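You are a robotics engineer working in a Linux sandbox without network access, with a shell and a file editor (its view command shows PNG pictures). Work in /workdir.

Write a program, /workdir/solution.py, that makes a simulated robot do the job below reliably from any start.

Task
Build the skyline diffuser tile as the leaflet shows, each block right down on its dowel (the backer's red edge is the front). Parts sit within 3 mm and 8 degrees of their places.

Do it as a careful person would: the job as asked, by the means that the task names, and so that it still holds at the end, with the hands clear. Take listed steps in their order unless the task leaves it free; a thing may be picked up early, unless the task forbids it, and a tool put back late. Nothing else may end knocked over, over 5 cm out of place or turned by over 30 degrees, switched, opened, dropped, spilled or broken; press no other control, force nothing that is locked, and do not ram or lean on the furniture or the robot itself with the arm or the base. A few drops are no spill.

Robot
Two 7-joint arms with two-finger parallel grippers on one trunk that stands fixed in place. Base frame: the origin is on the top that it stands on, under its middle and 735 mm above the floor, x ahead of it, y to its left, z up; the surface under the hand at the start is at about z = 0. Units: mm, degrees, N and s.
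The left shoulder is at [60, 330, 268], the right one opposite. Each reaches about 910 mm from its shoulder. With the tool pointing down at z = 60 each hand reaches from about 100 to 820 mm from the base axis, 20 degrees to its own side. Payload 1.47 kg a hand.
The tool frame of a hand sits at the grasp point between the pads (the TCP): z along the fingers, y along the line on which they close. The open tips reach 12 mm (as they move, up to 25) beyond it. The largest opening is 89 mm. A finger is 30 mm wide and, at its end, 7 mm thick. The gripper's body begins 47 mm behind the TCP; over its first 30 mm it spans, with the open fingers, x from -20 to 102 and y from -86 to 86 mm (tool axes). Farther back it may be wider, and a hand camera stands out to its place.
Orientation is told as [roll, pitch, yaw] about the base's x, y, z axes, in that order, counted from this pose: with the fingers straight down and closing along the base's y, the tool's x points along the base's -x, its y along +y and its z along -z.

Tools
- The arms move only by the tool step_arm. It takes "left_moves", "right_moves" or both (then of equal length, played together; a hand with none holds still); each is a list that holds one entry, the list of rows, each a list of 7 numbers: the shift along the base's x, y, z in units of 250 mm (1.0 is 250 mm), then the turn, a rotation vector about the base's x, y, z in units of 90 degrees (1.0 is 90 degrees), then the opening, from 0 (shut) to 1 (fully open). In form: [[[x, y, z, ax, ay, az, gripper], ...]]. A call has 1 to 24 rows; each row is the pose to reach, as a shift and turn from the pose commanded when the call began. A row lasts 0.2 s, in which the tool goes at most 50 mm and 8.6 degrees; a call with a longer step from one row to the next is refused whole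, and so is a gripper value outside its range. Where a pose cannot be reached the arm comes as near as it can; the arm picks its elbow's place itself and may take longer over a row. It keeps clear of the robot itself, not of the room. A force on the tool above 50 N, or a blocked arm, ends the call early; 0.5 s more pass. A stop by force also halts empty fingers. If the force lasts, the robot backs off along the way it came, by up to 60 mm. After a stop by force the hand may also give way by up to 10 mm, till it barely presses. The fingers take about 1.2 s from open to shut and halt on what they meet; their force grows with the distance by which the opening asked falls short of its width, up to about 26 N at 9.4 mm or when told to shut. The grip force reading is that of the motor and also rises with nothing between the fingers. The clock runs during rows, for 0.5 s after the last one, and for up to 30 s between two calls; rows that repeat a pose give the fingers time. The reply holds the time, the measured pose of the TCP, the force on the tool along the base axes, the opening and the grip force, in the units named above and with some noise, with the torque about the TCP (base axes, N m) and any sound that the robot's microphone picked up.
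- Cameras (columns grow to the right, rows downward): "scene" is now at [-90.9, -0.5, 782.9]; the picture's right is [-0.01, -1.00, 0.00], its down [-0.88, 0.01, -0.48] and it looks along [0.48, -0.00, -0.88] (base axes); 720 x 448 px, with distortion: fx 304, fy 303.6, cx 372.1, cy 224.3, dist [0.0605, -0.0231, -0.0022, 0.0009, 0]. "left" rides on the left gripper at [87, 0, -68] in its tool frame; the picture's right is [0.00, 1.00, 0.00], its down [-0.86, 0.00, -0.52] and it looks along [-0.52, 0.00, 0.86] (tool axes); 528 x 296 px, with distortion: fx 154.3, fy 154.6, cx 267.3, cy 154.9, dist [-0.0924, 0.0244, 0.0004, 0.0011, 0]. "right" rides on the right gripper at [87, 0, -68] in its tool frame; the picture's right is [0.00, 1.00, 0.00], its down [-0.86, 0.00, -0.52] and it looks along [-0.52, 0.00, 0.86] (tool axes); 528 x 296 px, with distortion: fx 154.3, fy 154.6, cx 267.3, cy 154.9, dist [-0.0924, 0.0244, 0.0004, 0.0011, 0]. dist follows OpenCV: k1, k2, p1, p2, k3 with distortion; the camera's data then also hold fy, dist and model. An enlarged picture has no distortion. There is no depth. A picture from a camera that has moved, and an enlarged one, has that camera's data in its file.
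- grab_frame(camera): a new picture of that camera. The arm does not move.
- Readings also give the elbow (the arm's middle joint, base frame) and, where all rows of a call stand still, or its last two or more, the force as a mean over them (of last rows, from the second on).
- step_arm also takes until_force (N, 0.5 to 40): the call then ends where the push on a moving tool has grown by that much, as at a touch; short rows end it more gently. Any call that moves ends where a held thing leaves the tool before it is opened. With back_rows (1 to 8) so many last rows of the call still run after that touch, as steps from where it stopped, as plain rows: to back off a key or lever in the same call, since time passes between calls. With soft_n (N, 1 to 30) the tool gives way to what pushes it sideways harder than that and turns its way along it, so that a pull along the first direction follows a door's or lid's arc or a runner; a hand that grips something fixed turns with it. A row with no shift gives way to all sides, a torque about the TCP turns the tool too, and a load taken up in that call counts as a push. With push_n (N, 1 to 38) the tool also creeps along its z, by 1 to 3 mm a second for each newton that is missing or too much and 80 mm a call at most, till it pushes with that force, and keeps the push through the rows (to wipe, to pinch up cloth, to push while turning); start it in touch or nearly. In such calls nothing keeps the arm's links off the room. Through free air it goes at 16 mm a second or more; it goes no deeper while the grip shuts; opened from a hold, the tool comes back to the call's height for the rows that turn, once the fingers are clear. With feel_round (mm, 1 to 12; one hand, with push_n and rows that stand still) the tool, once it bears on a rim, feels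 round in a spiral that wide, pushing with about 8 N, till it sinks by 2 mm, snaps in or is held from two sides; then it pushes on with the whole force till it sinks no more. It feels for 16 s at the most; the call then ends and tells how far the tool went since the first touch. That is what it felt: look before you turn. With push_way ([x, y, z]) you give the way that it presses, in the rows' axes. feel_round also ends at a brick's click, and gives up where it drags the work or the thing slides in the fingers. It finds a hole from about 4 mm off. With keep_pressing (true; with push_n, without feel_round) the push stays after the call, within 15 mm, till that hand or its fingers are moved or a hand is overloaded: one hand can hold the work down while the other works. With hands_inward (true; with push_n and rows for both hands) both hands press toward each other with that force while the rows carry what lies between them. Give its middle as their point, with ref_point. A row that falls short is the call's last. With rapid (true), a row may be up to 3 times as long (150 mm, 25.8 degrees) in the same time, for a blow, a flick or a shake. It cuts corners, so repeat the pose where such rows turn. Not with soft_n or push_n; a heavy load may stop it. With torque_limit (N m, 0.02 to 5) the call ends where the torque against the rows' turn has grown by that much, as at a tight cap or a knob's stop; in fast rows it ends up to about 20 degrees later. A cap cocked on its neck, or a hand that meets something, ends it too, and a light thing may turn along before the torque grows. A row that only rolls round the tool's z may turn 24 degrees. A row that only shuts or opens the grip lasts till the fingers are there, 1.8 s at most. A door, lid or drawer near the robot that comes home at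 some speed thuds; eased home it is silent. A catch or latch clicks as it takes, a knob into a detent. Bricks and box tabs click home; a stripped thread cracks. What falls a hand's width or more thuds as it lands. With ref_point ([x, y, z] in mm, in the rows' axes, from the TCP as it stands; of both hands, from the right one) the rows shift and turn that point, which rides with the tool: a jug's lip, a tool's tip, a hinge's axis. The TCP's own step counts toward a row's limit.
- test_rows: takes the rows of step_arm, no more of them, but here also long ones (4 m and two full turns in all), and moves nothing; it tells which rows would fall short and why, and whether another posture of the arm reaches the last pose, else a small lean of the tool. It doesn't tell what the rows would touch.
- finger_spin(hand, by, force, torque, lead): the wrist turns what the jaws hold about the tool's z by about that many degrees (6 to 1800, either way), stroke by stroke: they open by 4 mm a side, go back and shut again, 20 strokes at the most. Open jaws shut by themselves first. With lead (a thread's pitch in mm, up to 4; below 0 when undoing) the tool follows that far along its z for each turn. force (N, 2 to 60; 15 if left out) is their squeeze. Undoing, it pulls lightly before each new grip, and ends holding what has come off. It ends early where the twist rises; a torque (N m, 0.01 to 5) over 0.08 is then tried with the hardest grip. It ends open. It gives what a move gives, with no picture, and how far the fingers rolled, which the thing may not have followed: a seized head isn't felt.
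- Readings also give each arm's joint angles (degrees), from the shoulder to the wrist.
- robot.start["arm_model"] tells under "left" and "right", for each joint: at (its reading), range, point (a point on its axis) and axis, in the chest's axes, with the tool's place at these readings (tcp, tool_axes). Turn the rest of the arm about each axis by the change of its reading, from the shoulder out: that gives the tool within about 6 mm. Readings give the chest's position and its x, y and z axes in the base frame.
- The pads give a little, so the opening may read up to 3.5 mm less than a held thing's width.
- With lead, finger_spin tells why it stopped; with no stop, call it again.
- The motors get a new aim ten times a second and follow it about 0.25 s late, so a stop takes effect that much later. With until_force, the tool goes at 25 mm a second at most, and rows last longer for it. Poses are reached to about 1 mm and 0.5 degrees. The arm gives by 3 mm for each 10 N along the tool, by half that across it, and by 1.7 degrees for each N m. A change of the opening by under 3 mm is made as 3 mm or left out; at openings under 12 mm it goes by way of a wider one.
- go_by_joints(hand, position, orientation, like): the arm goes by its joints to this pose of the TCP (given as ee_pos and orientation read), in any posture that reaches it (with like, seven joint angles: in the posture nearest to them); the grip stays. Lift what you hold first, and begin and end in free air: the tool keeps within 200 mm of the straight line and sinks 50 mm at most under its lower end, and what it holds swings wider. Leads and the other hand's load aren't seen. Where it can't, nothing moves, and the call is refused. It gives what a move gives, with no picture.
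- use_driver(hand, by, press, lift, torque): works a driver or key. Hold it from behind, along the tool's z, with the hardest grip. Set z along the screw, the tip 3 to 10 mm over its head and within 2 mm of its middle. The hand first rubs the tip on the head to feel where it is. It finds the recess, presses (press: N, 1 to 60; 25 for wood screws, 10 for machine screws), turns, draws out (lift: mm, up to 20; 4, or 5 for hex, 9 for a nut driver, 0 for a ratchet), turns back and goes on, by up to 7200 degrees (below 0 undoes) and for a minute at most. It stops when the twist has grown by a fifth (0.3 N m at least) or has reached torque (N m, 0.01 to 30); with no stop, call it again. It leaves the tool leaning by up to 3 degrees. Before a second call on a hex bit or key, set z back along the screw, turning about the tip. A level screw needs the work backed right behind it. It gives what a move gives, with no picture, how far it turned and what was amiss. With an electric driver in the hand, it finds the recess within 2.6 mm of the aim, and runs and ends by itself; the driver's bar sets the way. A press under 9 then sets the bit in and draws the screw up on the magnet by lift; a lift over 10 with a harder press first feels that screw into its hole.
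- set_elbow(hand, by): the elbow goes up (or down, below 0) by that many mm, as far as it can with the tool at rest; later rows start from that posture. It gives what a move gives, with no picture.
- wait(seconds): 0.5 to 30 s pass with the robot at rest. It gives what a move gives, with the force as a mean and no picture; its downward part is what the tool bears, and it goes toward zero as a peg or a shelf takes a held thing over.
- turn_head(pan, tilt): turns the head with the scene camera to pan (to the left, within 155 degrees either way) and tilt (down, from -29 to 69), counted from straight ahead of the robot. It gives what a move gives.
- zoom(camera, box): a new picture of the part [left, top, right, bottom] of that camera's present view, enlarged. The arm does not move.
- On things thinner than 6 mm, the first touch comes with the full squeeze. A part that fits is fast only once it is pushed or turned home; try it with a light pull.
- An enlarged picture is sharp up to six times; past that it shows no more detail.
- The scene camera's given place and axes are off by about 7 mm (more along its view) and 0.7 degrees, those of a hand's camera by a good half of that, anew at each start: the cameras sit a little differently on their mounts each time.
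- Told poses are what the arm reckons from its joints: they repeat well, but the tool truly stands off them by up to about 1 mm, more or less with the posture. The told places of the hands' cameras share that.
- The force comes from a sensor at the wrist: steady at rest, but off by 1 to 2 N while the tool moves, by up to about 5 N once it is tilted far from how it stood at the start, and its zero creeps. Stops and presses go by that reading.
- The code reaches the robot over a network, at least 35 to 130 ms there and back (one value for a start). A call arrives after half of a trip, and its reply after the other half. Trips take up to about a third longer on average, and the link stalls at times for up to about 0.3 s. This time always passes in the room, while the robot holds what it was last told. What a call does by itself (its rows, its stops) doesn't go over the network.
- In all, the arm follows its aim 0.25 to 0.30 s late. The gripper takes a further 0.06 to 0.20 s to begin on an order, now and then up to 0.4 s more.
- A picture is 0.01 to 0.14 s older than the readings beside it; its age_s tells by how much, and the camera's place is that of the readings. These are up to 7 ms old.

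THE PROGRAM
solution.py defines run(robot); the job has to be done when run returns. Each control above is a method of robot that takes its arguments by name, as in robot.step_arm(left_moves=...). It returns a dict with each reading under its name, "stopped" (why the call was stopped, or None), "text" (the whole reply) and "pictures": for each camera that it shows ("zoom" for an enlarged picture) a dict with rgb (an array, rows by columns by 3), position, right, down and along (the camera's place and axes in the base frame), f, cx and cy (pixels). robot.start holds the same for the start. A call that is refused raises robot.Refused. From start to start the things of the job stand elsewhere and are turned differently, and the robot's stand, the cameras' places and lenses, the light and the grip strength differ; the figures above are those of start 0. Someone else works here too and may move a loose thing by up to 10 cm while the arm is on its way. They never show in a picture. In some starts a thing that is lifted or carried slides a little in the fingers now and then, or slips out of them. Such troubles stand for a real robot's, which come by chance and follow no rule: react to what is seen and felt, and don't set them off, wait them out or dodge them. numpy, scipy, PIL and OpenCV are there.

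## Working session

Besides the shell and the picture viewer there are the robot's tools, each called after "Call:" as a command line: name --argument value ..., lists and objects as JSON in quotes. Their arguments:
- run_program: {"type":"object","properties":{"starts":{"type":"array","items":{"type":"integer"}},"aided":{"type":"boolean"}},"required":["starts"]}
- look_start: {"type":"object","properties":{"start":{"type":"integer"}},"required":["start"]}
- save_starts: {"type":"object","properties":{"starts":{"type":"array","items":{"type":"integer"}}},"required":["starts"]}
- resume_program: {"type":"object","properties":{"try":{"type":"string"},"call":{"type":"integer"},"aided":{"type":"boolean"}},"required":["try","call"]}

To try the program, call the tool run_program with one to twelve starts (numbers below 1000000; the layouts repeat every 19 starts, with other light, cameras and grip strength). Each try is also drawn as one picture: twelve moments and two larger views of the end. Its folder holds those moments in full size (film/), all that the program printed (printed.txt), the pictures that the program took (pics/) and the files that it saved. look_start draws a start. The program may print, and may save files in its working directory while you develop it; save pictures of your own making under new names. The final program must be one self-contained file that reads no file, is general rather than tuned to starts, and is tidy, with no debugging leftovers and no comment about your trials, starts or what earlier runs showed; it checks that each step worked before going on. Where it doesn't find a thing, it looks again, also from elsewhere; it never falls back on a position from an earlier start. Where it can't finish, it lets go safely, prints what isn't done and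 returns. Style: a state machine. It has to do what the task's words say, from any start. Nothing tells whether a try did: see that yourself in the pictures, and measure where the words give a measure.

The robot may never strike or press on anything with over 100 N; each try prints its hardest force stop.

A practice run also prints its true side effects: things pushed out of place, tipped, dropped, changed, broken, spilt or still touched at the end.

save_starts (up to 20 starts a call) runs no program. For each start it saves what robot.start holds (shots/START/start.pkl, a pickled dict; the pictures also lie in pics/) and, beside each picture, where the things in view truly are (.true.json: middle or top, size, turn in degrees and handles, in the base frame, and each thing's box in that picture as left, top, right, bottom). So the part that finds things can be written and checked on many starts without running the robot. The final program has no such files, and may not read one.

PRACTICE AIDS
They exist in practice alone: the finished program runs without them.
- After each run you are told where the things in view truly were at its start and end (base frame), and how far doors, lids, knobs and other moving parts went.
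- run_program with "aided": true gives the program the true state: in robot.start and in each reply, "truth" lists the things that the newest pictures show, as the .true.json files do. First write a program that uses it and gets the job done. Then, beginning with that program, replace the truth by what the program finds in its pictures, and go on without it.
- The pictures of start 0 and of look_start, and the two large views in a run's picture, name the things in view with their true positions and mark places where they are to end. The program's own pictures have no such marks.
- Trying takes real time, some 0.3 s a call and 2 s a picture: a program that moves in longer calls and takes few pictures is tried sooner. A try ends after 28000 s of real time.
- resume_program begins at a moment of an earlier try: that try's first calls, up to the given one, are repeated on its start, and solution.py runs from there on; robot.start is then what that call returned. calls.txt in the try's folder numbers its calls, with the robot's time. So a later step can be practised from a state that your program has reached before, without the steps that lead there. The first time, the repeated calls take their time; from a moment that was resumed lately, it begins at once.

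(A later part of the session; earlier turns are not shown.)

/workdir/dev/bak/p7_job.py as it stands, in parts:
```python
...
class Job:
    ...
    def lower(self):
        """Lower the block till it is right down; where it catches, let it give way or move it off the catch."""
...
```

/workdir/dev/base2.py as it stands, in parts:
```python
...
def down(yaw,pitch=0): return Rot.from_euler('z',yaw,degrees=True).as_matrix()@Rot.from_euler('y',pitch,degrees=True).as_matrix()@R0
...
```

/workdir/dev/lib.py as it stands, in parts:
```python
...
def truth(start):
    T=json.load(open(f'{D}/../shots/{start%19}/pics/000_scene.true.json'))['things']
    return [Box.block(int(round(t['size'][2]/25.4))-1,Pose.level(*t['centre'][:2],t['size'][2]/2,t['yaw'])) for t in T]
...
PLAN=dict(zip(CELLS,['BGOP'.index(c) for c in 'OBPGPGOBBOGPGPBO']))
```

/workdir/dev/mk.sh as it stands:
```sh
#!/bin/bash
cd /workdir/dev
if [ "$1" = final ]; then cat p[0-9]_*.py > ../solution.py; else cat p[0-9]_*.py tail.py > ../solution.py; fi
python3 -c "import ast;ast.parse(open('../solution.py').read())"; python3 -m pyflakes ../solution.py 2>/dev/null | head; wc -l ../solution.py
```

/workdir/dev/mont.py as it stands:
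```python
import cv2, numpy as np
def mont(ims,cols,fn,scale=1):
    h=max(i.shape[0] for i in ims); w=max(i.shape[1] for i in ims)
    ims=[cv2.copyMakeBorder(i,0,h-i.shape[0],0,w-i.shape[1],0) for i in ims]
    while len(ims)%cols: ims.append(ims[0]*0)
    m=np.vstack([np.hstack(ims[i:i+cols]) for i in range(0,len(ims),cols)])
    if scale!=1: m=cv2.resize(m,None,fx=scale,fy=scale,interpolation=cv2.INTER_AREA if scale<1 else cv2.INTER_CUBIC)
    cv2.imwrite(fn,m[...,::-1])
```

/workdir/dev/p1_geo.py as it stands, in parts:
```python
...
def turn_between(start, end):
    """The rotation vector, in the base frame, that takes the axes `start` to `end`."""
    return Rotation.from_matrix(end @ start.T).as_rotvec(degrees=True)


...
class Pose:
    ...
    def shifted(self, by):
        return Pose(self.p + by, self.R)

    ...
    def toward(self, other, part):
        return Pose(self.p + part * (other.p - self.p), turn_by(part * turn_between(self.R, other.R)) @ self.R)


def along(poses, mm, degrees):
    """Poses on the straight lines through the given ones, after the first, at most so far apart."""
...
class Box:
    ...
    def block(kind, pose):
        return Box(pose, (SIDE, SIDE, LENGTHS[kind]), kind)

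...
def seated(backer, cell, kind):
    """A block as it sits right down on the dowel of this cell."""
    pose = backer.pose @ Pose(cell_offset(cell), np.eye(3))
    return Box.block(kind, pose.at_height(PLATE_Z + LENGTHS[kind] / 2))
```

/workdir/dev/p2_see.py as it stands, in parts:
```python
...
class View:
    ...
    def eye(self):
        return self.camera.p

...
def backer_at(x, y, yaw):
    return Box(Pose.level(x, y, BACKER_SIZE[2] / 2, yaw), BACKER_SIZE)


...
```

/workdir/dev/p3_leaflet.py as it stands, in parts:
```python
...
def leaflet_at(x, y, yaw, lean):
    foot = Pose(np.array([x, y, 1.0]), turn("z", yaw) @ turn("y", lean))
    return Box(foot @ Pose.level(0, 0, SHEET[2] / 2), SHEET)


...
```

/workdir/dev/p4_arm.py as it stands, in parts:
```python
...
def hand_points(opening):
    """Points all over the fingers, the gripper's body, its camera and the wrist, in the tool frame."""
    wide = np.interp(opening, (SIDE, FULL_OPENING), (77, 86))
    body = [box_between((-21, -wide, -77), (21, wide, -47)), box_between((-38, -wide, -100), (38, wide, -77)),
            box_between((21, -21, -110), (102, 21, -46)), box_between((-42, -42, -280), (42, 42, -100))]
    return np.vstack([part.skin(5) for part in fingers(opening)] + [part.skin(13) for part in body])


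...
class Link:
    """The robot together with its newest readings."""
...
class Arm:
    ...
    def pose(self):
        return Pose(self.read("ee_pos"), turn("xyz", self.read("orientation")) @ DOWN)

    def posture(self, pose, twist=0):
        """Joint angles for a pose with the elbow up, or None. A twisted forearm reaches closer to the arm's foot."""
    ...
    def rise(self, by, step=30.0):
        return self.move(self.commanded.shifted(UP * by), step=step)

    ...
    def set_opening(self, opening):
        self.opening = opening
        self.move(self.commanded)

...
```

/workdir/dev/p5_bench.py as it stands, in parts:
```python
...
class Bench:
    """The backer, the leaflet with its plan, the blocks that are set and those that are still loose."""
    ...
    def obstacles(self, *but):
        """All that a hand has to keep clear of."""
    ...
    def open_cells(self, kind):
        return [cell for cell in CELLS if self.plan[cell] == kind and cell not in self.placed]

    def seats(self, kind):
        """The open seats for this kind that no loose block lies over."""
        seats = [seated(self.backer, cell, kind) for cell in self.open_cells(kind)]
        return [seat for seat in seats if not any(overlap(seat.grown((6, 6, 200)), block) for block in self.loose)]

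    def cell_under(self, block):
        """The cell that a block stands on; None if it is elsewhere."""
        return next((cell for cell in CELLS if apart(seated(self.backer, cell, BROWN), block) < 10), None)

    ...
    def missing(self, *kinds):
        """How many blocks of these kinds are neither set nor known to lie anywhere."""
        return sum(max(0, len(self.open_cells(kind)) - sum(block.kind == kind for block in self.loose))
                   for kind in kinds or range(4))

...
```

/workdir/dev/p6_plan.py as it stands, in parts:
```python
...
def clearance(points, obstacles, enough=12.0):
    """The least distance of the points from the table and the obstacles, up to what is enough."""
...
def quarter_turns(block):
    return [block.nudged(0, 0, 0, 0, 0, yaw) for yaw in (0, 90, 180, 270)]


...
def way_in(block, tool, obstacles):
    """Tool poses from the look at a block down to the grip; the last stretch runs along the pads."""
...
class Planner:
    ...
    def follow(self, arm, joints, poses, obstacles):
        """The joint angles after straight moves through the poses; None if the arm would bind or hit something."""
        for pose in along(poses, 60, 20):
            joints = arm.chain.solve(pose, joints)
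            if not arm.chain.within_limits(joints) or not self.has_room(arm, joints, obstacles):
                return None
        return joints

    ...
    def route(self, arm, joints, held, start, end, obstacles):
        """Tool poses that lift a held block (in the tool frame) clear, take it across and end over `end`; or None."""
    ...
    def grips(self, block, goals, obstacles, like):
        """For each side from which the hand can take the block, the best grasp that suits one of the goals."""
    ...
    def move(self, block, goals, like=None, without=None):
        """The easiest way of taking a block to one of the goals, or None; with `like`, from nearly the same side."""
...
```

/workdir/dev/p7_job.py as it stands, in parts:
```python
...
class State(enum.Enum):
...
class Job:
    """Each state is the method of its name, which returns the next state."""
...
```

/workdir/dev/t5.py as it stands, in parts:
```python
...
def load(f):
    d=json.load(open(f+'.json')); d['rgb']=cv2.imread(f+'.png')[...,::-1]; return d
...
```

```bash
cd /workdir/dev; cat p6_*.py; cat t6.py; cat lib.py
```

```text
# ---------------------------------------------------------------- planning a pick and its placing

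LOOK_Z = 300.0  # of the TCP while a hand looks down or goes by its joints
RELEASE_OPENING = SIDE + 7
CARRY_GAP = 16.0
ELBOW_ROOM = 480.0  # to the left of the backer's middle, where the table meets a wall
LEANS = range(-165, 181, 15)


@dataclass(frozen=True, eq=False)
class Grasp:
    pose: Pose  # of the tool in the block's axes
    opening: float
    cost: float


@dataclass(frozen=True, eq=False)
class Move:
    """One block's way from where it is to its goal."""
    arm: Arm
    twist: float
    block: Box
    grasp: Grasp
    way_in: list  # tool poses: looking down at the block, over it, near it, round it
    route: list  # tool poses from there to over the goal
    goal: Box
    cost: float

    @property
    def tool(self):
        return self.way_in[-1]


@functools.lru_cache
def grasps(kind, lean):
    """Grips across a block by a tool that leans so far from the block's axis, the best first."""
    block, axes = Box.block(kind, Pose.level(0, 0, 0)), turn("y", lean) @ DOWN
    pad = lattice(np.arange(-13.5, 15, 3), [0], FINGERTIP - np.arange(1.5, 21, 3))
    body = hand_points(SIDE)[hand_points(SIDE)[:, 2] < -45]
    depths = np.r_[-1, 4, 11, np.arange(LENGTHS[kind] - 4, 14, -12)]
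    found = []
    for aside, depth in itertools.product((0, 8, -8, 15, -15), depths):
        pose = Pose([aside, 0, block.half[2] - depth] - (FINGERTIP - 10) * axes[:, 2], axes)
        hold = (block.distance(pose @ pad) < 0).mean()
        if hold > 0.4 and block.distance(pose @ body).min() > 6:
            cost = 4.2 * (1 - hold) + abs(aside) / 15 + max(depth - 11, 0) / 30
            found += [Grasp(pose, 52, cost), Grasp(pose, 45, cost + 1.5)]
    return sorted(found, key=lambda grasp: grasp.cost)


def clearance(points, obstacles, enough=12.0):
    """The least distance of the points from the table and the obstacles, up to what is enough."""
    low, high = points.min(0), points.max(0)
    enough = min(enough, low[2])
    for box in obstacles:
        if enough > 0 and (box.bounds[0] < high + enough).all() and (box.bounds[1] > low - enough).all():
            enough = min(enough, box.distance(points).min())
    return enough


def quarter_turns(block):
    return [block.nudged(0, 0, 0, 0, 0, yaw) for yaw in (0, 90, 180, 270)]


def squared(held):
    """A block in the tool frame once the closing pads have centred it and turned it flat against them."""
    flat = Rotation.align_vectors([[0, 1, 0]], [held.pose.R[:, 1]])[0].as_matrix() @ held.pose.R
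    return replace(held, pose=Pose(held.pose.p * [1, 0, 1], flat))


def tilt_cost(axes):
    """Grows as a tool with these axes leans; infinite where it leans too far."""
    tilt = np.degrees(np.arccos(min(-axes[2, 2], 1.0)))
    return tilt / 12 + tilt ** 2 / 600 if tilt < 63 and abs(axes[2, 1]) < 0.72 else np.inf


def way_in(block, tool, obstacles):
    """Tool poses from the look at a block down to the grip; the last stretch runs along the pads."""
    closing = tool.R[:, 1]
    look = tool_down(*block.pose.p[:2], LOOK_Z, np.degrees(np.arctan2(-closing[0], closing[1])))
    near = tool.shifted(35 * unit(UP - closing[2] * closing))
    tops = max(box.top for box in [block, *obstacles] if box.kind >= 0 and apart(box, block) < 200)
    lowest = (near @ hand_points(SIDE))[:, 2].min()
    return [look, near.shifted(UP * max(tops + 20 - lowest, 0)), near, tool]


class Planner:
    def __init__(self, bench, arms):
        self.bench, self.arms = bench, arms
        self.failures = []  # moves whose grip did not work out

    def has_failed(self, arm, twist, tool):
        return any(arm is move.arm and twist == move.twist and np.linalg.norm(tool.p - move.tool.p) < 15
                   and np.linalg.norm(turn_between(tool.R, move.tool.R)) < 8 for move in self.failures)

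    def lookout(self, point, heading, distance):
        """An arm and a tool pose whose camera looks at the point along this heading, from so far; or None."""
        obstacles = self.bench.obstacles()
        for off, arm in itertools.product((0, 20, -20), sorted(self.arms, key=lambda arm: -arm.side * point[1])):
            place = point + turn("z", heading + off)[:, 0] * (arm.mount.p[0] - distance)
            tool = tool_down(*place[:2], LOOK_Z, heading + off)
            joints = arm.posture(tool)
            if (joints is not None and self.has_room(arm, joints, obstacles)
                    and clearance(tool @ hand_points(FULL_OPENING), obstacles) > 10):
                return arm, tool

    def has_room(self, arm, joints, obstacles):
        """Whether the forearm is clear of the wall, the trunk and what stands on the table."""
        limbs = arm.chain.limbs(joints)
        return (limbs[0, 1] < self.bench.backer.pose.p[1] + ELBOW_ROOM and np.hypot(*limbs.T[:2]).min() > 110
                and clearance(limbs, [box for box in obstacles if box not in self.bench.arm_feet], 60) == 60)

    def follow(self, arm, joints, poses, obstacles):
        """The joint angles after straight moves through the poses; None if the arm would bind or hit something."""
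        for pose in along(poses, 60, 20):
            joints = arm.chain.solve(pose, joints)
            if not arm.chain.within_limits(joints) or not self.has_room(arm, joints, obstacles):
                return None
        return joints

    def awkwardness(self, arm, tool, joints):
        """Grows as the hand or the elbow reaches far out, and as the arm is stretched or folded."""
        middle = self.bench.backer.pose.p
        hand, elbow = tool @ hand_points(SIDE)[::7] - middle, arm.chain.limbs(joints)[0] - middle
        beyond = [np.abs(hand[:, 1]).max() - 430, hand[:, 0].max() - 250, 2 * (elbow[1] - ELBOW_ROOM + 40),
                  2 * (90 - joints[3]), 4 * (joints[3] - 163), -arm.side * tool.p[1] / 4]
        return np.maximum(beyond, 0).sum() / 15

    def route(self, arm, joints, held, start, end, obstacles):
        """Tool poses that lift a held block (in the tool frame) clear, take it across and end over `end`; or None."""
        load = np.vstack([hand_points(SIDE)[::7], held.skin(20)])
        hang = max(pose.p[2] - (pose @ load)[:, 2].min() for pose in [start, *along([start, end], 1000, 10)])
        least = max(start.p[2] + 15, end.p[2] + 15, hang + (max(LENGTHS) if self.bench.missing() > 1 else 0) + 20)
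        halfway = start.toward(end, 0.5).R
        for corner in ([], [[end.p[0], start.p[1], 0]], [[start.p[0], end.p[1], 0]]):
            stops = [start, *[Pose(np.array(place), halfway) for place in corner], end]
            path = along(stops, 25, 8)
            heights = (z for z in np.arange(least, hang + 200, 13)
                       if all(clearance(pose.at_height(z) @ load, obstacles, CARRY_GAP) == CARRY_GAP for pose in path))
            for z in itertools.islice(heights, 0, 5, 4):
                route = [pose.at_height(z) for pose in stops]
                if self.follow(arm, joints, [start, *route, end], obstacles) is not None:
                    return route

    def ends(self, held, start, goals, obstacles):
        """The goals where the hand has room to let go, each after its cost and the tool's pose; the easiest first."""
        ends = [(goal.pose @ held.pose.inverse, goal) for goal in goals]
        ends = [(tilt_cost(end.R) + np.linalg.norm(turn_between(start.R, end.R)) / 90
                 + np.linalg.norm(end.p - start.p) / 200, end, goal)
                for end, goal in ends if tilt_cost(end.R) < np.inf and clearance(end @ hand_points(SIDE), []) > 3]
        for cost, end, goal in sorted(ends, key=lambda entry: entry[0]):
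            if clearance(end @ hand_points(RELEASE_OPENING), obstacles) > 1.5:
                yield cost, end, goal

    def best_goal(self, arm, joints, held, start, goals, obstacles):
        """The goal that the held block is brought to most easily, with its route and its cost; or None."""
        for cost, end, goal in itertools.islice(self.ends(held, start, goals, obstacles), 12):
            route = self.route(arm, joints, held, start, end, obstacles)
            if route:
                return goal, route, cost

    def grips(self, block, goals, obstacles, like):
        """For each side from which the hand can take the block, the best grasp that suits one of the goals."""
        sides = [(tilt_cost(turned.pose.R @ turn("y", lean) @ DOWN), turned, lean)
                 for turned in quarter_turns(block) for lean in LEANS]
        for cost, turned, lean in sorted((side for side in sides if side[0] < np.inf), key=lambda side: side[0]):
            axes = turn("y", lean) @ DOWN
            facing = [goal for goal in goals if tilt_cost(goal.pose.R @ axes) < np.inf]
            if not facing or (like and np.linalg.norm(turn_between(turned.pose.R @ axes, like.tool.R)) > 20):
                continue
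            for grasp in grasps(block.kind, lean):
                tool = turned.pose @ grasp.pose
                gap = clearance(tool @ hand_points(grasp.opening), obstacles)
                if gap > 3.5 and any(self.ends(replace(turned, pose=grasp.pose.inverse), tool, facing, obstacles)):
                    yield cost, cost + grasp.cost + (12 - gap) ** 2 / 12, turned, grasp
                    break

    def postures(self, way, obstacles, like):
        """Each arm and twist with which the tool can come down this way, and the joint angles at its end."""
        for arm, twist in [(like.arm, like.twist)] if like else itertools.product(self.arms, (0, 150, -150)):
            if self.has_failed(arm, twist, way[-1]) or (twist and np.linalg.norm((way[-1].p - arm.shoulder)[:2]) > 220):
                continue
            joints = arm.posture(way[0], twist)
            joints = None if joints is None else self.follow(arm, joints, way, obstacles)
            if joints is not None:
                yield arm, twist, joints

    def move(self, block, goals, like=None, without=None):
        """The easiest way of taking a block to one of the goals, or None; with `like`, from nearly the same side."""
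        obstacles, best = self.bench.obstacles(block, without), None
        goals = [turned for goal in goals for turned in quarter_turns(goal)]
        for least, grip_cost, turned, grasp in self.grips(block, goals, obstacles, like):
            if best and least >= best.cost - 3:
                break
            way, held = way_in(block, turned.pose @ grasp.pose, obstacles), replace(turned, pose=grasp.pose.inverse)
            if any(clearance(pose @ hand_points(grasp.opening), obstacles) < 3 for pose in along(way, 25, 15)):
                continue
            for arm, twist, joints in self.postures(way, obstacles, like):
                cost = grip_cost + abs(twist) / 15 + self.awkwardness(arm, way[-1], joints)
                if not best or cost < best.cost - 1:
                    goal, route, more = self.best_goal(arm, joints, held, way[-1], goals, obstacles) or (None, None, 0)
                    if goal and (not best or cost + more < best.cost):
                        best = Move(arm, twist, turned, grasp, way, route, goal, cost + more)
        return best

    def move_aside(self, block, away_from=(), without=None):
        """A move to open table that stands the block up, or else lays it down."""
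        return (self.move(block, self.bench.free_spots(block, away_from), without=without)
                or self.move(block, self.bench.free_spots(block, away_from, lying=True), without=without))

    def make_room(self, wanted, others):
        """A move that takes away one of the others, which keep the hands from the wanted block."""
        near = sorted((block for block in others if 0 < apart(block, wanted) < 150), key=lambda b: apart(b, wanted))
        in_the_way = itertools.chain((block for block in near if self.move_aside(wanted, without=block)),
                                     (block for block in near if block in self.bench.loose and apart(block, wanted) < 90))
        return next(filter(None, (self.move_aside(block, [wanted]) for block in in_the_way)), None)

    def next_move(self, busy_arm):
        """Clear the tile of what fell on it; then a block of the present step goes to its seat, or on the way there."""
        bench = self.bench
        for block in bench.loose:
            if bench.backer.distance(block.skin(15) * [1, 1, 0]).min() < 1:
                move = self.move_aside(block) or self.make_room(block, [*bench.loose, *bench.placed.values()])
                if move:
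                    return move
        blocks = [block for block in bench.loose if block.kind == bench.step]
        direct = filter(None, (self.move(block, bench.seats(block.kind)) for block in blocks if block.upright))
        move = min(direct, key=lambda move: move.cost + 2 * (move.arm is not busy_arm), default=None)
        for block in blocks:
            move = move or self.move_aside(block) or self.make_room(block, bench.loose)
        return move
from lib import *
class R: pass
import sys
for lay in map(int,sys.argv[1:]):
    r=R(); r.start=pickle.load(open(f'../shots/{lay}/start.pkl','rb')); link=Link(r); arms=[Arm(link,'left'),Arm(link,'right')]
    T=truth(lay); C=np.mean([t.pose.p for t in T],0); b=Bench(arms); P=Planner(b,arms)
    b.backer=backer_at(C[0]+10,C[1],-6.5); b.leaflet=leaflet_at(C[0]+190,C[1]-20,-4,30); b.plan=PLAN; b.loose=T
    out=[]; t0=time.time(); m=None; n=0; hs=[]
    while b.step is not None and n<24:
        n+=1; m=P.next_move(m and m.arm)
        if not m:
            t=[t for t in b.loose if t.kind==b.step][0]; out.append(f'FAIL{t.kind}{t.pose.p[:2]}'); b.loose.remove(t); c=b.open_cells(t.kind)[0]; b.placed[c]=seated(b.backer,c,t.kind); continue
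        b.take(m.block); c=b.cell_under(m.goal); b.add(m.goal); hs.append(int(m.route[0].p[2]-m.tool.p[2]))
        if m.cost>12 or not c: out.append(f'{m.arm.name[0]}{m.twist or ""}k{m.block.kind}{m.block.pose.p[:2].round()} c{m.cost:.1f} tilt{np.degrees(np.arccos(-m.tool.R[2,2])):.0f}'+('' if c else f' ASIDE{m.goal.pose.p[:2].round()}'))
    print(lay,round(time.time()-t0),out,hs if lay<2 else '',flush=True)
import os,glob,pickle,json,time
D=os.path.dirname(os.path.abspath(__file__))
exec(''.join(open(f).read() for f in sorted(glob.glob(D+'/p[0-9]_*.py'))))
from mont import mont
np.set_printoptions(suppress=True,precision=2,linewidth=180)
def truth(start):
    T=json.load(open(f'{D}/../shots/{start%19}/pics/000_scene.true.json'))['things']
    return [Box.block(int(round(t['size'][2]/25.4))-1,Pose.level(*t['centre'][:2],t['size'][2]/2,t['yaw'])) for t in T]
def draw(im,view,box,col=(255,0,0),k=1):
    c=((view.project(box.corners)+.5)*k-.5)*16
    for i in range(8):
        for b in (1,2,4):
            if not i&b: cv2.line(im,tuple(c[i].astype(int)),tuple(c[i|b].astype(int)),col,1,cv2.LINE_AA,4)
class Shot: pass
def shots(run):
    """the zooms of a run with the program's state at the time"""
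    L=pickle.load(open(f'{D}/../runs/{run}/log.pkl','rb')); F=sorted(glob.glob(f'{D}/../runs/{run}/pics/*_zoom.png')); out=[]; st=''; n=0
    for e in L:
        if e['t']=='state': st=e['name']
        if e['t']!='zoom': continue
        s=Shot(); s.state=st; s.call=e['call']; s.cam=e['kw']['camera']; s.file=F[n]; n+=1
        s.pic=dict(e['pic'],rgb=cv2.imread(s.file)[...,::-1].copy()); z=pickle.loads(e['state']); s.z=z; s.truth=e['r'].get('truth')
        s.loose=[Box.block(k,Pose(p,R)) for k,p,R in z['loose']]; s.placed=z['placed']
        s.held=z['held'] and Box.block(z['held'][0],Pose(*z['held'][1:])); s.backer=z['backer'] and backer_at(*z['backer']); s.leaflet=z['leaflet'] and Box(Pose(*z['leaflet']),SHEET)
        if s.cam=='scene': s.err=z['se']; s.covers=[]
        else:
            s.err=z['me'][s.cam]; s.tool=Pose(np.array(z['rd'][s.cam+'_ee_pos']),turn('xyz',z['rd'][s.cam+'_orientation'])@DOWN)
            s.covers=[p.carried(s.tool).grown(1.0) for p in fingers(z['rd'][s.cam+'_gripper_width'])]
        s.view=lambda s=s:View(s.pic,s.err,s.covers); out.append(s)
    return out
PLAN=dict(zip(CELLS,['BGOP'.index(c) for c in 'OBPGPGOBBOGPGPBO']))
```

```bash
cd /workdir/dev; cat p7_*.py; cat tail.py; cat calls.py exp.sh
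```

```text
# ---------------------------------------------------------------- the job

class State(enum.Enum):
    FIND_BACKER = enum.auto()
    CALIBRATE = enum.auto()
    READ_PLAN = enum.auto()
    SURVEY = enum.auto()
    SEARCH = enum.auto()
    CHOOSE = enum.auto()
    APPROACH = enum.auto()
    GRIP = enum.auto()
    CARRY = enum.auto()
    REROUTE = enum.auto()
    AIM = enum.auto()
    SEAT = enum.auto()
    SET_DOWN = enum.auto()
    RELEASE = enum.auto()
    LOST = enum.auto()
    INSPECT = enum.auto()
    GIVE_UP = enum.auto()
    DONE = enum.auto()


class Job:
    """Each state is the method of its name, which returns the next state."""

    def __init__(self, robot):
        self.link = Link(robot)
        self.arms = [Arm(self.link, "left"), Arm(self.link, "right")]
        self.bench = Bench(self.arms)
        self.planner = Planner(self.bench, self.arms)
        self.scene_error = np.zeros(6)
        self.clue = np.array([130.0, 0.0, 0.0])  # where a missing block is looked for first
        self.unfound = 0  # blocks that the last search did not find
        self.move = None  # the move under way
        self.held = None  # its block in the tool frame
        self.down = None  # the tool pose at which that block is right down
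        self.tries = collections.Counter()
        self.problem = "there were too many setbacks"

    def run(self):
        state = State.FIND_BACKER
        for _ in range(500):
            state = getattr(self, state.name.lower())()
            if state is State.DONE:
                return
        self.give_up()

    # ---- helpers

    def stop(self, problem):
        self.problem = problem
        return State.GIVE_UP

    def may_try(self, what, times):
        self.tries[what] += 1
        return self.tries[what] <= times

    def go(self, arm, pose, twist=0):
        """Take one hand to a pose high over the table while the other is parked; tells whether it got there."""
        if pose is not arm.home and not self.park(self.arms[arm is self.arms[0]]):
            return False
        if arm.pose.p[2] < LOOK_Z - 60:
            arm.move(arm.commanded.at_height(LOOK_Z))
        return arm.travel(pose, twist)

    def park(self, *arms):
        return all([arm.is_at(arm.home) or self.go(arm, arm.home) for arm in arms or self.arms])

    def scene_picture(self, points):
        return self.link.zoom("scene", camera_pose(self.link.start["pictures"]["scene"]), points)

    def looks(self, point, headings, distance, corners):
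        """Views by the hands' cameras of what lies between the corners, along each heading that can be had."""
        for heading in headings:
            lookout = self.planner.lookout(point, heading, distance)
            if lookout and self.go(*lookout):
                yield lookout[0].view(corners)

    def pictures_of_the_middle(self):
        yield self.scene_picture(lattice((100, 520), (-300, 300), (0,)))
        for x, y, arm in itertools.product((330, 420), (0, 120), self.arms):
            if self.go(arm, tool_down(x, arm.side * y, LOOK_Z, 30 * arm.side)):
                yield arm.picture(area_corners(area_round(arm.pose.p, 220), 0))

    def views_behind_the_backer(self):
        middle = self.bench.backer.pose.p
        self.park()
        scene = View(self.scene_picture(middle + lattice((130, 380), (-380, 320), (0, 200))), self.scene_error)
        yield scene
        plans = [leaflet_at(*guess).pose @ PLAN_MIDDLE for guess in leaflet_guesses(scene, self.bench.backer)[:1]]
        for plan in [*plans, *(middle + lattice([210], (-200, 0, 200), [50]))]:
            yield from self.looks(plan, (20, -20), 130, plan + lattice((-110, 110), (-200, 280), (-50, 100)))

    def examine(self, block):
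        """Look at the ends of a fallen block to see which of them has the hole."""
        for end in sorted((1, -1), key=lambda end: -end * block.pose.R[2, 2]):
            axis = end * block.pose.R[:, 2]
            heading = np.degrees(np.arctan2(-axis[1], -axis[0]))
            for view in self.looks(block.pose.p, heading + np.array([0, 35, -35]), 120 + 200 * np.hypot(*axis[:2]),
                                   block.grown(25).corners):
                behind = [box for box in self.bench.fixed + self.bench.loose if box is not block]
                turned = right_way_round(view, rate_block([view], block, behind, (3, 2, 1), (2, 2, 1, 1, 1, 2))[0], behind)
                if turned:
                    flipped = turned.pose.R[:, 2] @ block.pose.R[:, 2] < 0
                    return block.nudged(0, 0, 0, 0, 180 * flipped, 0)
        return block

    def give_up_grip(self):
        """Note that this grip did not work out, and take the hand back up."""
        move, arm = self.move, self.move.arm
        self.planner.failures.append(move)
        if arm.pose.p[2] < move.way_in[1].p[2] - 3:
            arm.move(*[pose for pose in move.way_in[2::-1] if pose.p[2] > arm.pose.p[2]], step=12.0)
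        return State.APPROACH

    # ---- states: getting to know the table

    def find_backer(self):
        if not self.park():
            return self.stop("the hands could not be moved out of the way")
        self.bench.backer = next(filter(None, map(find_backer, self.pictures_of_the_middle())), None)
        return State.CALIBRATE if self.bench.backer else self.stop("the backer was not found")

    def calibrate(self):
        """Each hand looks at the backer from several sides, which tells how its camera sits."""
        bench = self.bench
        for arm in self.arms:
            pictures = []
            for yaw, aside, z in ((0, 50, 180), (0, -50, 180), (90, 50, 240), (90, -50, 180), (180, 0, 180)):
                spot = Pose.level(*bench.backer.pose.p, arm.side * yaw) @ [40, aside, 0]
                pose = tool_down(*spot[:2], z, arm.side * yaw)
                if arm.travel(pose) if pictures else self.go(arm, pose):
                    pictures.append(arm.picture(bench.backer.grown((20, 20, 0)).corners))
            backer, error, support = calibrate(pictures, bench.backer, 12, 4) if len(pictures) > 2 else (None, None, 0)
            if support < 0.75:
                return (State.FIND_BACKER if self.may_try("calibrate", 2) else
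                        self.stop(f"the {arm.name} hand's camera does not make out the backer"))
            bench.backer, arm.backer, arm.mount_error = backer, backer, error
        self.park()
        picture = self.scene_picture(bench.backer.grown((120, 160, 0)).corners)
        _, error, support = calibrate([picture], bench.backer, 0.01, 7)
        self.scene_error = error * (support > 0.6)
        return State.READ_PLAN

    def read_plan(self):
        for view in self.views_behind_the_backer():
            found = read_leaflet(view, self.bench.backer)
            if found:
                self.bench.leaflet, self.bench.plan = found
                return State.SURVEY
        return self.stop("the leaflet could not be read")

    def survey(self):
        """Find the loose blocks with the scene camera, half of the table at a time."""
        self.park()
        for area in ((0, 640, -50, 540), (0, 640, -540, 50)):
            near, far = sorted(area[2:], key=abs)
            points = [[0, near, 0], [0, 0.75 * far, 0], [620, far, 100], [620, near, 100]]
            self.bench.update([View(self.scene_picture(points), self.scene_error)], area)
        return State.CHOOSE

    def search(self):
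        """Look at one place after another from several sides till no block is missing."""
        bench = self.bench
        for place in bench.search_places(self.clue):
            area = area_round(place, 135)
            views = list(self.looks(place, 45 + 20 * self.tries["search"] + np.arange(0, 360, 90), 190,
                                    area_corners(area_round(place, 120), 80)))
            if len(views) > 1:
                bench.update(views, area)
                for block in bench.add_fallen(views, area):
                    bench.loose[bench.loose.index(block)] = self.examine(block)
            if not bench.missing():
                break
        self.unfound = bench.missing()
        return State.CHOOSE

    def choose(self):
        bench, kind = self.bench, self.bench.step
        if kind is None:
            return State.INSPECT
        self.unfound = min(self.unfound, bench.missing())
        if bench.missing() > self.unfound:
            return State.SEARCH
        if not any(block.kind == kind for block in bench.loose):
            return State.SEARCH if self.may_try("search", 2) else self.stop(f"a {KINDS[kind]} block was not found")
        move = self.planner.next_move(self.move and self.move.arm)
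        if move:
            self.move = move
            bench.take(move.block)
            bench.loose.append(move.block)
            return State.APPROACH
        if not self.may_try("search", 3):
            return self.stop(f"the hands cannot get at a {KINDS[kind]} block")
        self.planner.failures.clear()
        self.clue = next(block for block in bench.loose if block.kind == kind).pose.p
        bench.loose = [block for block in bench.loose if block.kind != kind]
        return State.SEARCH

    # ---- states: moving a block

    def approach(self):
        """Go over the block and look at it and its neighbours anew."""
        bench, move, arm = self.bench, self.move, self.move.arm
        if not self.go(arm, move.way_in[0], move.twist):
            self.planner.failures.append(move)
            return State.CHOOSE
        self.clue = move.block.pose.p
        view = arm.view(area_corners(area_round(self.clue, 105), 60))
        found = bench.update([view], area_round(self.clue, 125))
        block = next((block for block in found if block.kind == move.block.kind and overlap(block, move.block)), None)
        if block is None:
            self.planner.failures.append(move)
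            bench.loose = [other for other in bench.loose if other is not move.block]
            return State.CHOOSE
        turned = abs(block.pose.R[2, 2]) > 0.8 and right_way_round(view, block, bench.obstacles(block)) or block
        bench.loose[bench.loose.index(block)] = turned
        goals = bench.seats(block.kind) if bench.cell_under(move.goal) else [move.goal]
        again = self.planner.move(turned, goals, like=move)
        if again is None:
            self.planner.failures.append(move)
            return State.CHOOSE
        bench.loose[bench.loose.index(turned)] = again.block
        self.move = again
        return State.GRIP

    def grip(self):
        """Come down round the block, see that it is still there, and shut the fingers on it."""
        bench, move, arm = self.bench, self.move, self.move.arm
        _, over, near, tool = move.way_in
        if not arm.can_follow([over, near, tool, *move.route, move.goal.pose @ move.grasp.pose]):
            self.planner.failures.append(move)
            return State.CHOOSE
        arm.opening = move.grasp.opening
        if not (arm.move(over) and arm.move(near, tool, step=5.0, until_force=6)):
            return self.give_up_grip()
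        view = arm.view(move.block.grown(15).corners)
        block, score = rate_block([view], move.block, bench.obstacles(move.block))
        if score < 0.4 or np.linalg.norm(block.pose.p - move.block.pose.p) > 5:
            return self.give_up_grip()
        arm.set_opening(0)
        if not arm.holds_block:
            arm.set_opening(move.grasp.opening)
            return self.give_up_grip()
        bench.take(move.block)
        self.held = squared(block.carried(arm.pose.inverse))
        self.tries["seat"] = self.tries["reroute"] = 0
        return State.CARRY

    def carry(self):
        move, arm = self.move, self.move.arm
        end = move.goal.pose @ self.held.pose.inverse
        route = self.planner.route(arm, arm.read("joint angles"), self.held, arm.commanded, end, self.bench.obstacles())
        arrived = arm.rise(10, step=5.0) and arm.move(*route or move.route)
        if not arm.holds_block:
            return State.LOST
        return State.AIM if arrived else State.REROUTE

    def reroute(self):
        """The held block cannot go where it was meant to: choose open table for it instead."""
        bench, arm = self.bench, self.move.arm
        block, obstacles = self.held.carried(arm.pose), bench.obstacles()
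        for lying in (False, True) if self.may_try("reroute", 4) else ():
            goals = [goal for spot in bench.free_spots(block, lying=lying) for goal in quarter_turns(spot)]
            found = self.planner.best_goal(arm, arm.read("joint angles"), self.held, arm.commanded, goals, obstacles)
            if found:
                self.move = replace(self.move, goal=found[0], route=found[1])
                return State.CARRY
        return self.stop("there is no way to a place for the block in the hand")

    def aim(self):
        """Hold the block just over what lies below, and see how it sits in the hand and over the tile."""
        bench, move, arm = self.bench, self.move, self.move.arm
        goal, cell = move.goal.pose, bench.cell_under(move.goal)
        tops = [block.top for block in bench.placed.values() if apart(block, move.goal) < 60]
        rise = UP * (max([DOWEL_TOP_Z, *tops]) + 12 - move.goal.bottom)
        if cell:
            arm.feel_down((goal @ self.held.pose.inverse).p[2] + rise[2], step=5.0)
        if not arm.holds_block:
            return State.LOST
        block = self.held.carried(arm.pose)
        view = arm.view(np.vstack([block.grown(12).corners, area_corners(area_round(goal.p, 55), 20)]))
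        block = fit_held(view, block)
        self.held = block.carried(arm.pose.inverse)
        if cell:
            view.covers.append(block.grown(1.5))
            tile, share = fit_tile(view, arm.backer, [seated(arm.backer, at, bench.plan[at]) for at in bench.placed])
            goal = (tile if share > 0.5 else arm.backer).pose @ bench.backer.pose.inverse @ goal
        tool = goal @ self.held.pose.inverse
        over = tool.at_height(max(tool.p[2] + rise[2], arm.commanded.p[2]))
        if np.linalg.norm(turn_between(arm.pose.R, tool.R)) > 0.6:
            arm.move(over)
        foot = [0, 0, 10 - self.held.half[2]]
        self.down = Pose(goal @ foot - arm.pose.R @ (self.held.pose @ foot), arm.commanded.R)
        arm.move(self.down.at_height(over.p[2] - 3))
        return State.SEAT if cell else State.SET_DOWN

    def seat(self):
        """Lower the block till it is right down; where it catches, let it give way or move it off the catch."""
        arm, floor, nudge = self.move.arm, self.down.p[2], np.zeros(3)
        for _ in range(6):
            free = arm.feel_down(floor - 5)
            caught = arm.pose.p[2] - floor
            if free or not arm.holds_block:
                break
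            if caught < 1.5:
                return State.RELEASE
            catch = arm.press(9 if caught > 8 else 16, self.held.carried(arm.pose).bottom)
            height = arm.pose.p[2] - floor
            if arm.holds_block and height < (2 if caught > 8 else 4):
                return State.RELEASE
            if height > caught - 3:
                nudge -= 0.9 * unit(catch)
                if np.linalg.norm(nudge) > 2 or not arm.rise(5, step=2.5):
                    break
                arm.move(self.down.shifted(nudge).at_height(floor + height + 5))
        if not arm.holds_block:
            return State.LOST
        arm.move(arm.commanded.at_height(self.move.route[-1].p[2]), step=8.0)
        return State.CARRY if self.may_try("seat", 2) else State.REROUTE

    def set_down(self):
        arm = self.move.arm
        arm.feel_down(self.down.p[2] - 10, step=4.0)
        if not arm.holds_block:
            return State.LOST
        if arm.pose.p[2] < self.down.p[2] + 18:
            return State.RELEASE
        self.bench.taken_spots.append(self.move.goal)
        return State.REROUTE

    def release(self):
        arm = self.move.arm
        arm.set_opening(RELEASE_OPENING)
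        if arm.read("gripper_width") < SIDE + 3:
            return self.stop("the fingers do not open")
        self.held = None
        self.bench.add(self.move.goal)
        if not arm.rise(30, step=8.0):
            return self.stop("the hand does not come away from a block")
        return State.CHOOSE

    def lost(self):
        """The block has left the hand; it will be looked for under where the hand is."""
        arm = self.move.arm
        self.held, self.clue = None, arm.pose.p
        arm.set_opening(RELEASE_OPENING)
        arm.rise(30, step=8.0)
        return State.CHOOSE

    # ---- states: the end

    def inspect(self):
        bench = self.bench
        tile = replace(bench.backer, size=(*BACKER_SIZE[:2], 2 * max(LENGTHS)))
        views = list(self.looks(bench.backer.pose.p, (45, 135, 225), 70, tile.corners[tile.corners[:, 2] > 0]))
        doubtful = [cell for cell in CELLS if not views or not bench.is_set(views, cell)]
        if not doubtful:
            if not self.park():
                return self.stop("a hand is not back at its rest")
            print("The tile is built: all sixteen blocks are down on their dowels.")
            return State.DONE
        if not self.may_try("inspect", 2):
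            return self.stop(f"the blocks at (row, column) {doubtful} do not look right down")
        self.clue = bench.placed[doubtful[0]].pose.p
        for cell in doubtful:
            del bench.placed[cell]
        return State.CHOOSE

    def give_up(self):
        """Put down what is in the hand, take the hands away and tell what is left to do."""
        if self.held:
            arm = self.move.arm
            arm.feel_down(arm.pose.p[2] - self.held.carried(arm.pose).bottom - 5, step=4.0)
            arm.set_opening(RELEASE_OPENING)
            arm.rise(30, step=8.0)
        self.park()
        left = [f"{len(self.bench.open_cells(kind))} {name}" for kind, name in enumerate(KINDS)
                if self.bench.plan and self.bench.open_cells(kind)]
        print(f"Not finished: {self.problem}. Blocks still to set: "
              f"{', '.join(left) or ('none' if self.bench.plan else 'all')}.")
        return State.DONE


def run(robot):
    Job(robot).run()


# ======== DEV ONLY
import pickle, time, traceback
np.set_printoptions(suppress=True, precision=1, linewidth=200)
LOG = []; TRACE = []; say = print
def print(*a):
    TRACE.append(' '.join(map(str, a)))
    if str(a[0]).startswith(('Not', 'Trace')): say(*a)
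def _wrap():
    global run, fit_tile, fit_box
    def state(name):
        f = getattr(Job, name)
        def g(self):
            t = time.process_time(); LOG.append(dict(t='state', name=name, call=N[0]))
            r = f(self); extra = ''; m = self.move; rd = self.link.readings
            if name in ('choose', 'approach') and m: extra = f'{m.arm.name}{m.twist or ""} k{m.block.kind} {m.block.pose.p} up{m.block.pose.R[2,2]:.1f} tilt{np.degrees(np.arccos(min(1,-m.tool.R[2,2]))):.0f} g{m.grasp.cost:.1f} c{m.cost:.1f} -> {self.bench.cell_under(m.goal) or m.goal.pose.p}'
            if name in ('survey', 'approach'): extra += f' miss{[self.bench.missing(k) for k in range(4)]}'
            if name == 'calibrate': extra = ' '.join(f'{a.backer.pose.p[:2]} {a.backer.pose.yaw:.2f} {a.mount_error}' for a in self.arms if hasattr(a, 'backer'))
            if name == 'find_tile' and self.bench.plan: extra = ''.join('BGOP'[k] for k in self.bench.plan.values()) + f' {self.bench.leaflet.pose.p}'
            if name == 'aim' and self.held:
                d = m.grasp.pose @ self.held.pose; extra = f'held {d.p} {turn_between(np.eye(3), d.R)} {INFO}'
            if name == 'lower' and self.held:
                a = m.arm; extra = f'off {a.pose.p - self.seat.p} rot{turn_between(self.seat.R, a.pose.R)} {INFO}'
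            if name not in ('carry', 'release', 'grip') or r.name not in ('AIM', 'CHOOSE', 'CARRY'): print(f'{N[0]} t{rd["time"]:.0f} cpu{time.process_time()-t:.1f} {name}->{r.name} {extra}'[:600])
            INFO.clear()
            return r
        setattr(Job, name, g)
    for s in State:
        if s is not State.DONE: state(s.name.lower())
    N = [0]; INFO = []
    ft, fb = fit_tile, fit_box
    def fit_tile(view, backer, placed):
        r = ft(view, backer, placed); INFO.append(f'tile{(r[0].pose.p-backer.pose.p)[:2]} {r[0].pose.yaw-backer.pose.yaw:.2f} s{r[1]:.2f}'); return r
    def fit_box(view, box, reaches, spread, behind=(), in_base_axes=True, creases=True):
        r = fb(view, box, reaches, spread, behind, in_base_axes, creases)
        if not in_base_axes: INFO.append(f's{r[1]:.2f}')
        return r
    pr = Arm.press
    def press(a, f):
        j = J[0]; z = a.pose.p - j.seat.p; pr(a, f); INFO.append(f'{z}>{a.pose.p - j.seat.p} F{a.load[0]} c{a.contact_offset(j.held.carried(a.pose).bottom)[:2]}')
    Arm.press = press
    class Spy:
        def __init__(s, robot): s.r = robot; s.start = robot.start; s.Refused = robot.Refused
        def __getattr__(s, name):
            def f(**kw):
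                N[0] += 1
                try: r = getattr(s.r, name)(**kw)
                except s.Refused as e:
                    print('   REFUSED', name, str(e)[:120]); raise
                if r.get('stopped') and 'until_force' not in kw: print('   STOP', name, r['stopped'])
                if name == 'test_rows' and 'short' in r['text']: print('   ', r['text'][:200])
                e = dict(t=name, call=N[0], kw=kw, r={k: v for k, v in r.items() if k != 'pictures'})
                if name == 'zoom':
                    p = dict(r['pictures']['zoom']); p.pop('rgb'); e['pic'] = p
                    e['state'] = pickle.dumps(dict(loose=[(b.kind, b.pose.p, b.pose.R) for b in J[0].bench.loose], placed=list(J[0].bench.placed), held=J[0].held and (J[0].held.kind, J[0].held.pose.p, J[0].held.pose.R), me={a.name: a.mount_error for a in J[0].arms}, se=J[0].scene_error, rd={k: v for k, v in J[0].link.readings.items() if k not in ('pictures', 'arm_model')}, backer=J[0].bench.backer and (*J[0].bench.backer.pose.p[:2], J[0].bench.backer.pose.yaw), leaflet=J[0].bench.leaflet and (J[0].bench.leaflet.pose.p, J[0].bench.leaflet.pose.R)))
                LOG.append(e)
                return r
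            return f
    J = []
    def run(robot):
        t = time.time()
        try:
            J.append(Job(Spy(robot))); J[0].run()
        except Exception: print(traceback.format_exc()[-900:])
        pickle.dump(LOG, open('log.pkl', 'wb'))
        open('trace.txt', 'w').write('\n'.join(TRACE) + '\n')
        say('placed', len(J[0].bench.placed), 'real', round(time.time() - t))
_wrap()
import sys,pickle,numpy as np
np.set_printoptions(suppress=True,precision=1,linewidth=200)
L=pickle.load(open(sys.argv[1]+'/log.pkl','rb')); a,b=int(sys.argv[2]),int(sys.argv[3]); h='left'
for e in L:
    if not a<=e['call']<=b: continue
    if e['t']=='state': print('--',e['name']); continue
    kw,r=e['kw'],e['r']
    h=kw.get('hand') or ('left' if 'left_moves' in kw else 'right' if 'right_moves' in kw else h)
    if e['t'] in('zoom','test_rows'): print(e['call'],e['t'],kw.get('camera',''),kw.get('box','')); continue
    rows=kw.get(h+'_moves',[[[0]*7]])[0]; l=np.array(rows[-1])
    print(e['call'],f"{r['time']:.1f}",e['t'][:4],h[0],len(rows),l[:3]*250,l[3:6]*90,round(l[6]*89),'|',np.array(r[h+'_ee_pos']),np.array(r[h+'_orientation']),'F',np.array(r[h+'_wrist_force']),'T',np.array(r[h+'_torque'])*1000,'w',r[h+'_gripper_width'],(r['stopped'] or '')[:int(sys.argv[4]) if len(sys.argv)>4 else 70], ('el %s'%np.array(r[h+'_elbow']).round()) if len(sys.argv)>5 else '')
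#!/bin/bash
cd /workdir/dev; cat p[0-9]_*.py $1 > ../solution.py
```

```bash
cd /workdir/dev; cat > tail.py <<'EOF'


# ======== DEV ONLY
import pickle, time, traceback
np.set_printoptions(suppress=True, precision=1, linewidth=200)
LOG = []; TRACE = []; say = print
INJECT = {}   # carry number -> part of the route at which the fingers open
def print(*a):
    TRACE.append(' '.join(map(str, a)))
    if str(a[0]).startswith(('Not', 'Trace', 'The tile')): say(*a)
def _wrap():
    global run, fit_tile, fit_held, find_fallen, right_way_round
    def state(name):
        f = getattr(Job, name)
        def g(self):
            t = time.process_time(); LOG.append(dict(t='state', name=name, call=N[0]))
            if name == 'carry':
                C[0] += 1
                if C[0] in INJECT:
                    a, m = self.move.arm, self.move; part = INJECT[C[0]]
                    a.rise(10, step=5.0); a.move(m.route[0]); a.move(m.route[0].toward(m.route[-1], part).shifted(np.array([7., 9, 0])))
                    a.set_opening(50); a.set_opening(0); print('   INJECTED', a.pose.p)
            r = f(self); extra = ''; m = self.move; rd = self.link.readings
            if name in ('choose', 'approach', 'reroute') and m: extra = f'{m.arm.name}{m.twist or ""} k{m.block.kind} {m.block.pose.p} up{m.block.pose.R[2,2]:.1f} tilt{np.degrees(np.arccos(min(1,-m.tool.R[2,2]))):.0f} g{m.grasp.cost:.1f} c{m.cost:.1f} -> {self.bench.cell_under(m.goal) or m.goal.pose.p}'
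            if name in ('survey', 'approach', 'search'): extra += f' miss{[self.bench.missing(k) for k in range(4)]}'
            if name == 'calibrate': extra = ' '.join(f'{a.backer.pose.p[:2]} {a.backer.pose.yaw:.2f} {a.mount_error}' for a in self.arms if a.backer) + f' scene {self.scene_error}'
            if name == 'read_plan' and self.bench.plan: extra = ''.join('BGOP'[k] for k in self.bench.plan.values()) + f' {self.bench.leaflet.pose.p}'
            if name == 'aim' and self.held:
                d = m.grasp.pose @ self.held.pose; extra = f'held {d.p} {turn_between(np.eye(3), d.R)}'
            if name in ('seat', 'set_down') and self.held:
                a = m.arm; extra = f'off {a.pose.p - self.down.p}'
            if name not in ('carry', 'release', 'grip') or r.name not in ('AIM', 'CHOOSE', 'CARRY') or (name, r.name) == ('grip', 'CHOOSE'): print(f'{N[0]} t{rd["time"]:.0f} cpu{time.process_time()-t:.1f} {name}->{r.name} {extra} {INFO or ""}'[:900])
            if r.name in ('LOST', 'SEARCH', 'REROUTE') or (name, r.name) in (('grip', 'APPROACH'), ('approach', 'CHOOSE'), ('seat', 'CARRY'), ('inspect', 'CHOOSE'), ('grip', 'CHOOSE')): EV.append(f'{N[0]}:{name}>{r.name.lower()}')
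            INFO.clear()
            return r
        setattr(Job, name, g)
    for s in State:
        if s is not State.DONE: state(s.name.lower())
    N = [0]; C = [0]; INFO = []; EV = []
    ft, fh, ff, rw = fit_tile, fit_held, find_fallen, right_way_round
    def fit_tile(view, backer, placed):
        r = ft(view, backer, placed); INFO.append(f'tile{(r[0].pose.p-backer.pose.p)[:2]} {r[0].pose.yaw-backer.pose.yaw:.2f} s{r[1]:.2f}'); return r
    def find_fallen(views, kind, known, area):
        r = ff(views, kind, known, area); INFO.append(f'fallen k{kind} n{len(views)} ' + (f'{r.pose.p} ax{r.pose.R[:,2]}' if r else 'none')); return r
    def right_way_round(view, block, behind):
        r = rw(view, block, behind)
        if r is not block: INFO.append('end unseen' if r is None else 'FLIPPED')
        return r
    pr = Arm.press
    def press(a, f, z):
        j = J[0]; before = a.pose.p - j.down.p; r = pr(a, f, z); INFO.append(f'{before}>{a.pose.p - j.down.p} c{r[:2]}'); return r
    Arm.press = press
    class Spy:
        def __init__(s, robot): s.r = robot; s.start = robot.start; s.Refused = robot.Refused
        def __getattr__(s, name):
            def f(**kw):
                N[0] += 1
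                try: r = getattr(s.r, name)(**kw)
                except s.Refused as e:
                    print('   REFUSED', name, str(e)[:160]); raise
                if r.get('stopped') and 'until_force' not in kw: print('   STOP', name, r['stopped'])
                if name == 'test_rows' and 'short' in r['text']: print('   ', r['text'][:200])
                e = dict(t=name, call=N[0], kw=kw, r={k: v for k, v in r.items() if k != 'pictures'})
                if name == 'zoom':
                    p = dict(r['pictures']['zoom']); p.pop('rgb'); e['pic'] = p
                    e['state'] = pickle.dumps(dict(loose=[(b.kind, b.pose.p, b.pose.R) for b in J[0].bench.loose], placed=list(J[0].bench.placed), held=J[0].held and (J[0].held.kind, J[0].held.pose.p, J[0].held.pose.R), me={a.name: a.mount_error for a in J[0].arms}, se=J[0].scene_error, rd={k: v for k, v in J[0].link.readings.items() if k not in ('pictures', 'arm_model')}, backer=J[0].bench.backer and (*J[0].bench.backer.pose.p[:2], J[0].bench.backer.pose.yaw), leaflet=J[0].bench.leaflet and (J[0].bench.leaflet.pose.p, J[0].bench.leaflet.pose.R)))
                LOG.append(e)
                return r
            return f
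    J = []
    def run(robot):
        t = time.time()
        try:
            J.append(Job(Spy(robot))); J[0].run()
        except Exception: print(traceback.format_exc()[-900:])
        pickle.dump(LOG, open('log.pkl', 'wb'))
        open('trace.txt', 'w').write('\n'.join(TRACE) + '\n')
        say('placed', len(J[0].bench.placed), 'real', round(time.time() - t), 'cpu', round(time.process_time()), ' '.join(EV)[:400])
_wrap()
EOF
sed -i 's/np.arccos(min(-axes\[2, 2\], 1.0))/np.arccos(np.clip(-axes[2, 2], -1, 1))/' p6_plan.py; ./mk.sh
cat > t11.py <<'EOF'
from lib import *
class R: pass
lay=10
r=R(); r.start=pickle.load(open(f'../shots/{lay}/start.pkl','rb')); link=Link(r); arms=[Arm(link,'left'),Arm(link,'right')]
T=truth(lay); C=np.mean([t.pose.p for t in T],0); b=Bench(arms); P=Planner(b,arms)
b.backer=backer_at(C[0]+10,C[1],-6.5); b.leaflet=leaflet_at(C[0]+190,C[1]-20,-4,30); b.plan=PLAN; b.loose=T
for t in T: print(t.kind,t.pose.p,round(t.pose.yaw%90))
print(arms[1].shoulder)
blk=[t for t in T if abs(t.pose.p[0]-115)<2][0]
b.loose=[t for t in T if t.kind>=1]
for c in b.open_cells(0): b.placed[c]=seated(b.backer,c,0)
obs=b.obstacles(blk)
goals=[q for g in b.seats(1) for q in quarter_turns(g)]
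for least,cost,turned,grasp in P.grips(blk,goals,obs,None):
    tool=turned.pose@grasp.pose; way=way_in(blk,tool,obs)
    cl=min(clearance(pose @ hand_points(grasp.opening), obs) for pose in along(way,25,15))
    res=[]
    for arm,tw in itertools.product(arms,(0,150,-150)):
        j=arm.posture(way[0],tw)
        res.append((arm.name[0],tw,j is not None, j is not None and P.follow(arm,j,way,obs) is not None))
    print(round(least,1),round(cost,1),tool.R[:,2],round(way[0].yaw),round(cl,1),[r for r in res if r[2]])
EOF
python3 t11.py
```

```text
1789 ../solution.py
2 [357. 169.  38.] 3
0 [271.   84.   12.5] 73
3 [445. 170.  51.] 85
1 [166.   40.   25.5] 76
3 [ 427. -339.   51.] 72
1 [ 115.  -241.    25.5] 16
2 [ 316. -339.   38.] 34
0 [ 126.  -177.    12.5] 9
0 [378.   98.   12.5] 43
2 [324. 280.  38.] 2
1 [447.   78.   25.5] 69
3 [457. 269.  51.] 44
1 [ 453.  -231.    25.5] 63
3 [ 382. -466.   51.] 81
0 [ 386.  -273.    12.5] 21
2 [ 301. -420.   38.] 84
[  60.  -330.1  268. ]
1.6 6.0 [ 0.07 -0.25 -0.97] 106 -17.2 [('r', 0, True, False)]
1.6 4.5 [-0.25 -0.07 -0.97] 16 -14.7 [('l', 0, True, False), ('r', 0, True, False)]
4.0 5.5 [ 0.14 -0.48 -0.87] 106 -13.4 [('r', 0, True, False)]
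4.0 7.4 [-0.48 -0.14 -0.87] 16 -9.1 [('l', 0, True, True), ('r', 0, True, False)]
7.1 12.8 [-0.68 -0.19 -0.71] -164 -15.5 [('l', 0, True, True), ('r', 0, True, True)]
7.1 9.9 [-0.68 -0.19 -0.71] 16 -3.8 [('l', 0, True, True), ('r', 0, True, True)]
11.0 12.6 [-0.83 -0.24 -0.5 ] -164 -15.5 [('l', 0, True, True), ('r', 0, True, False)]
```

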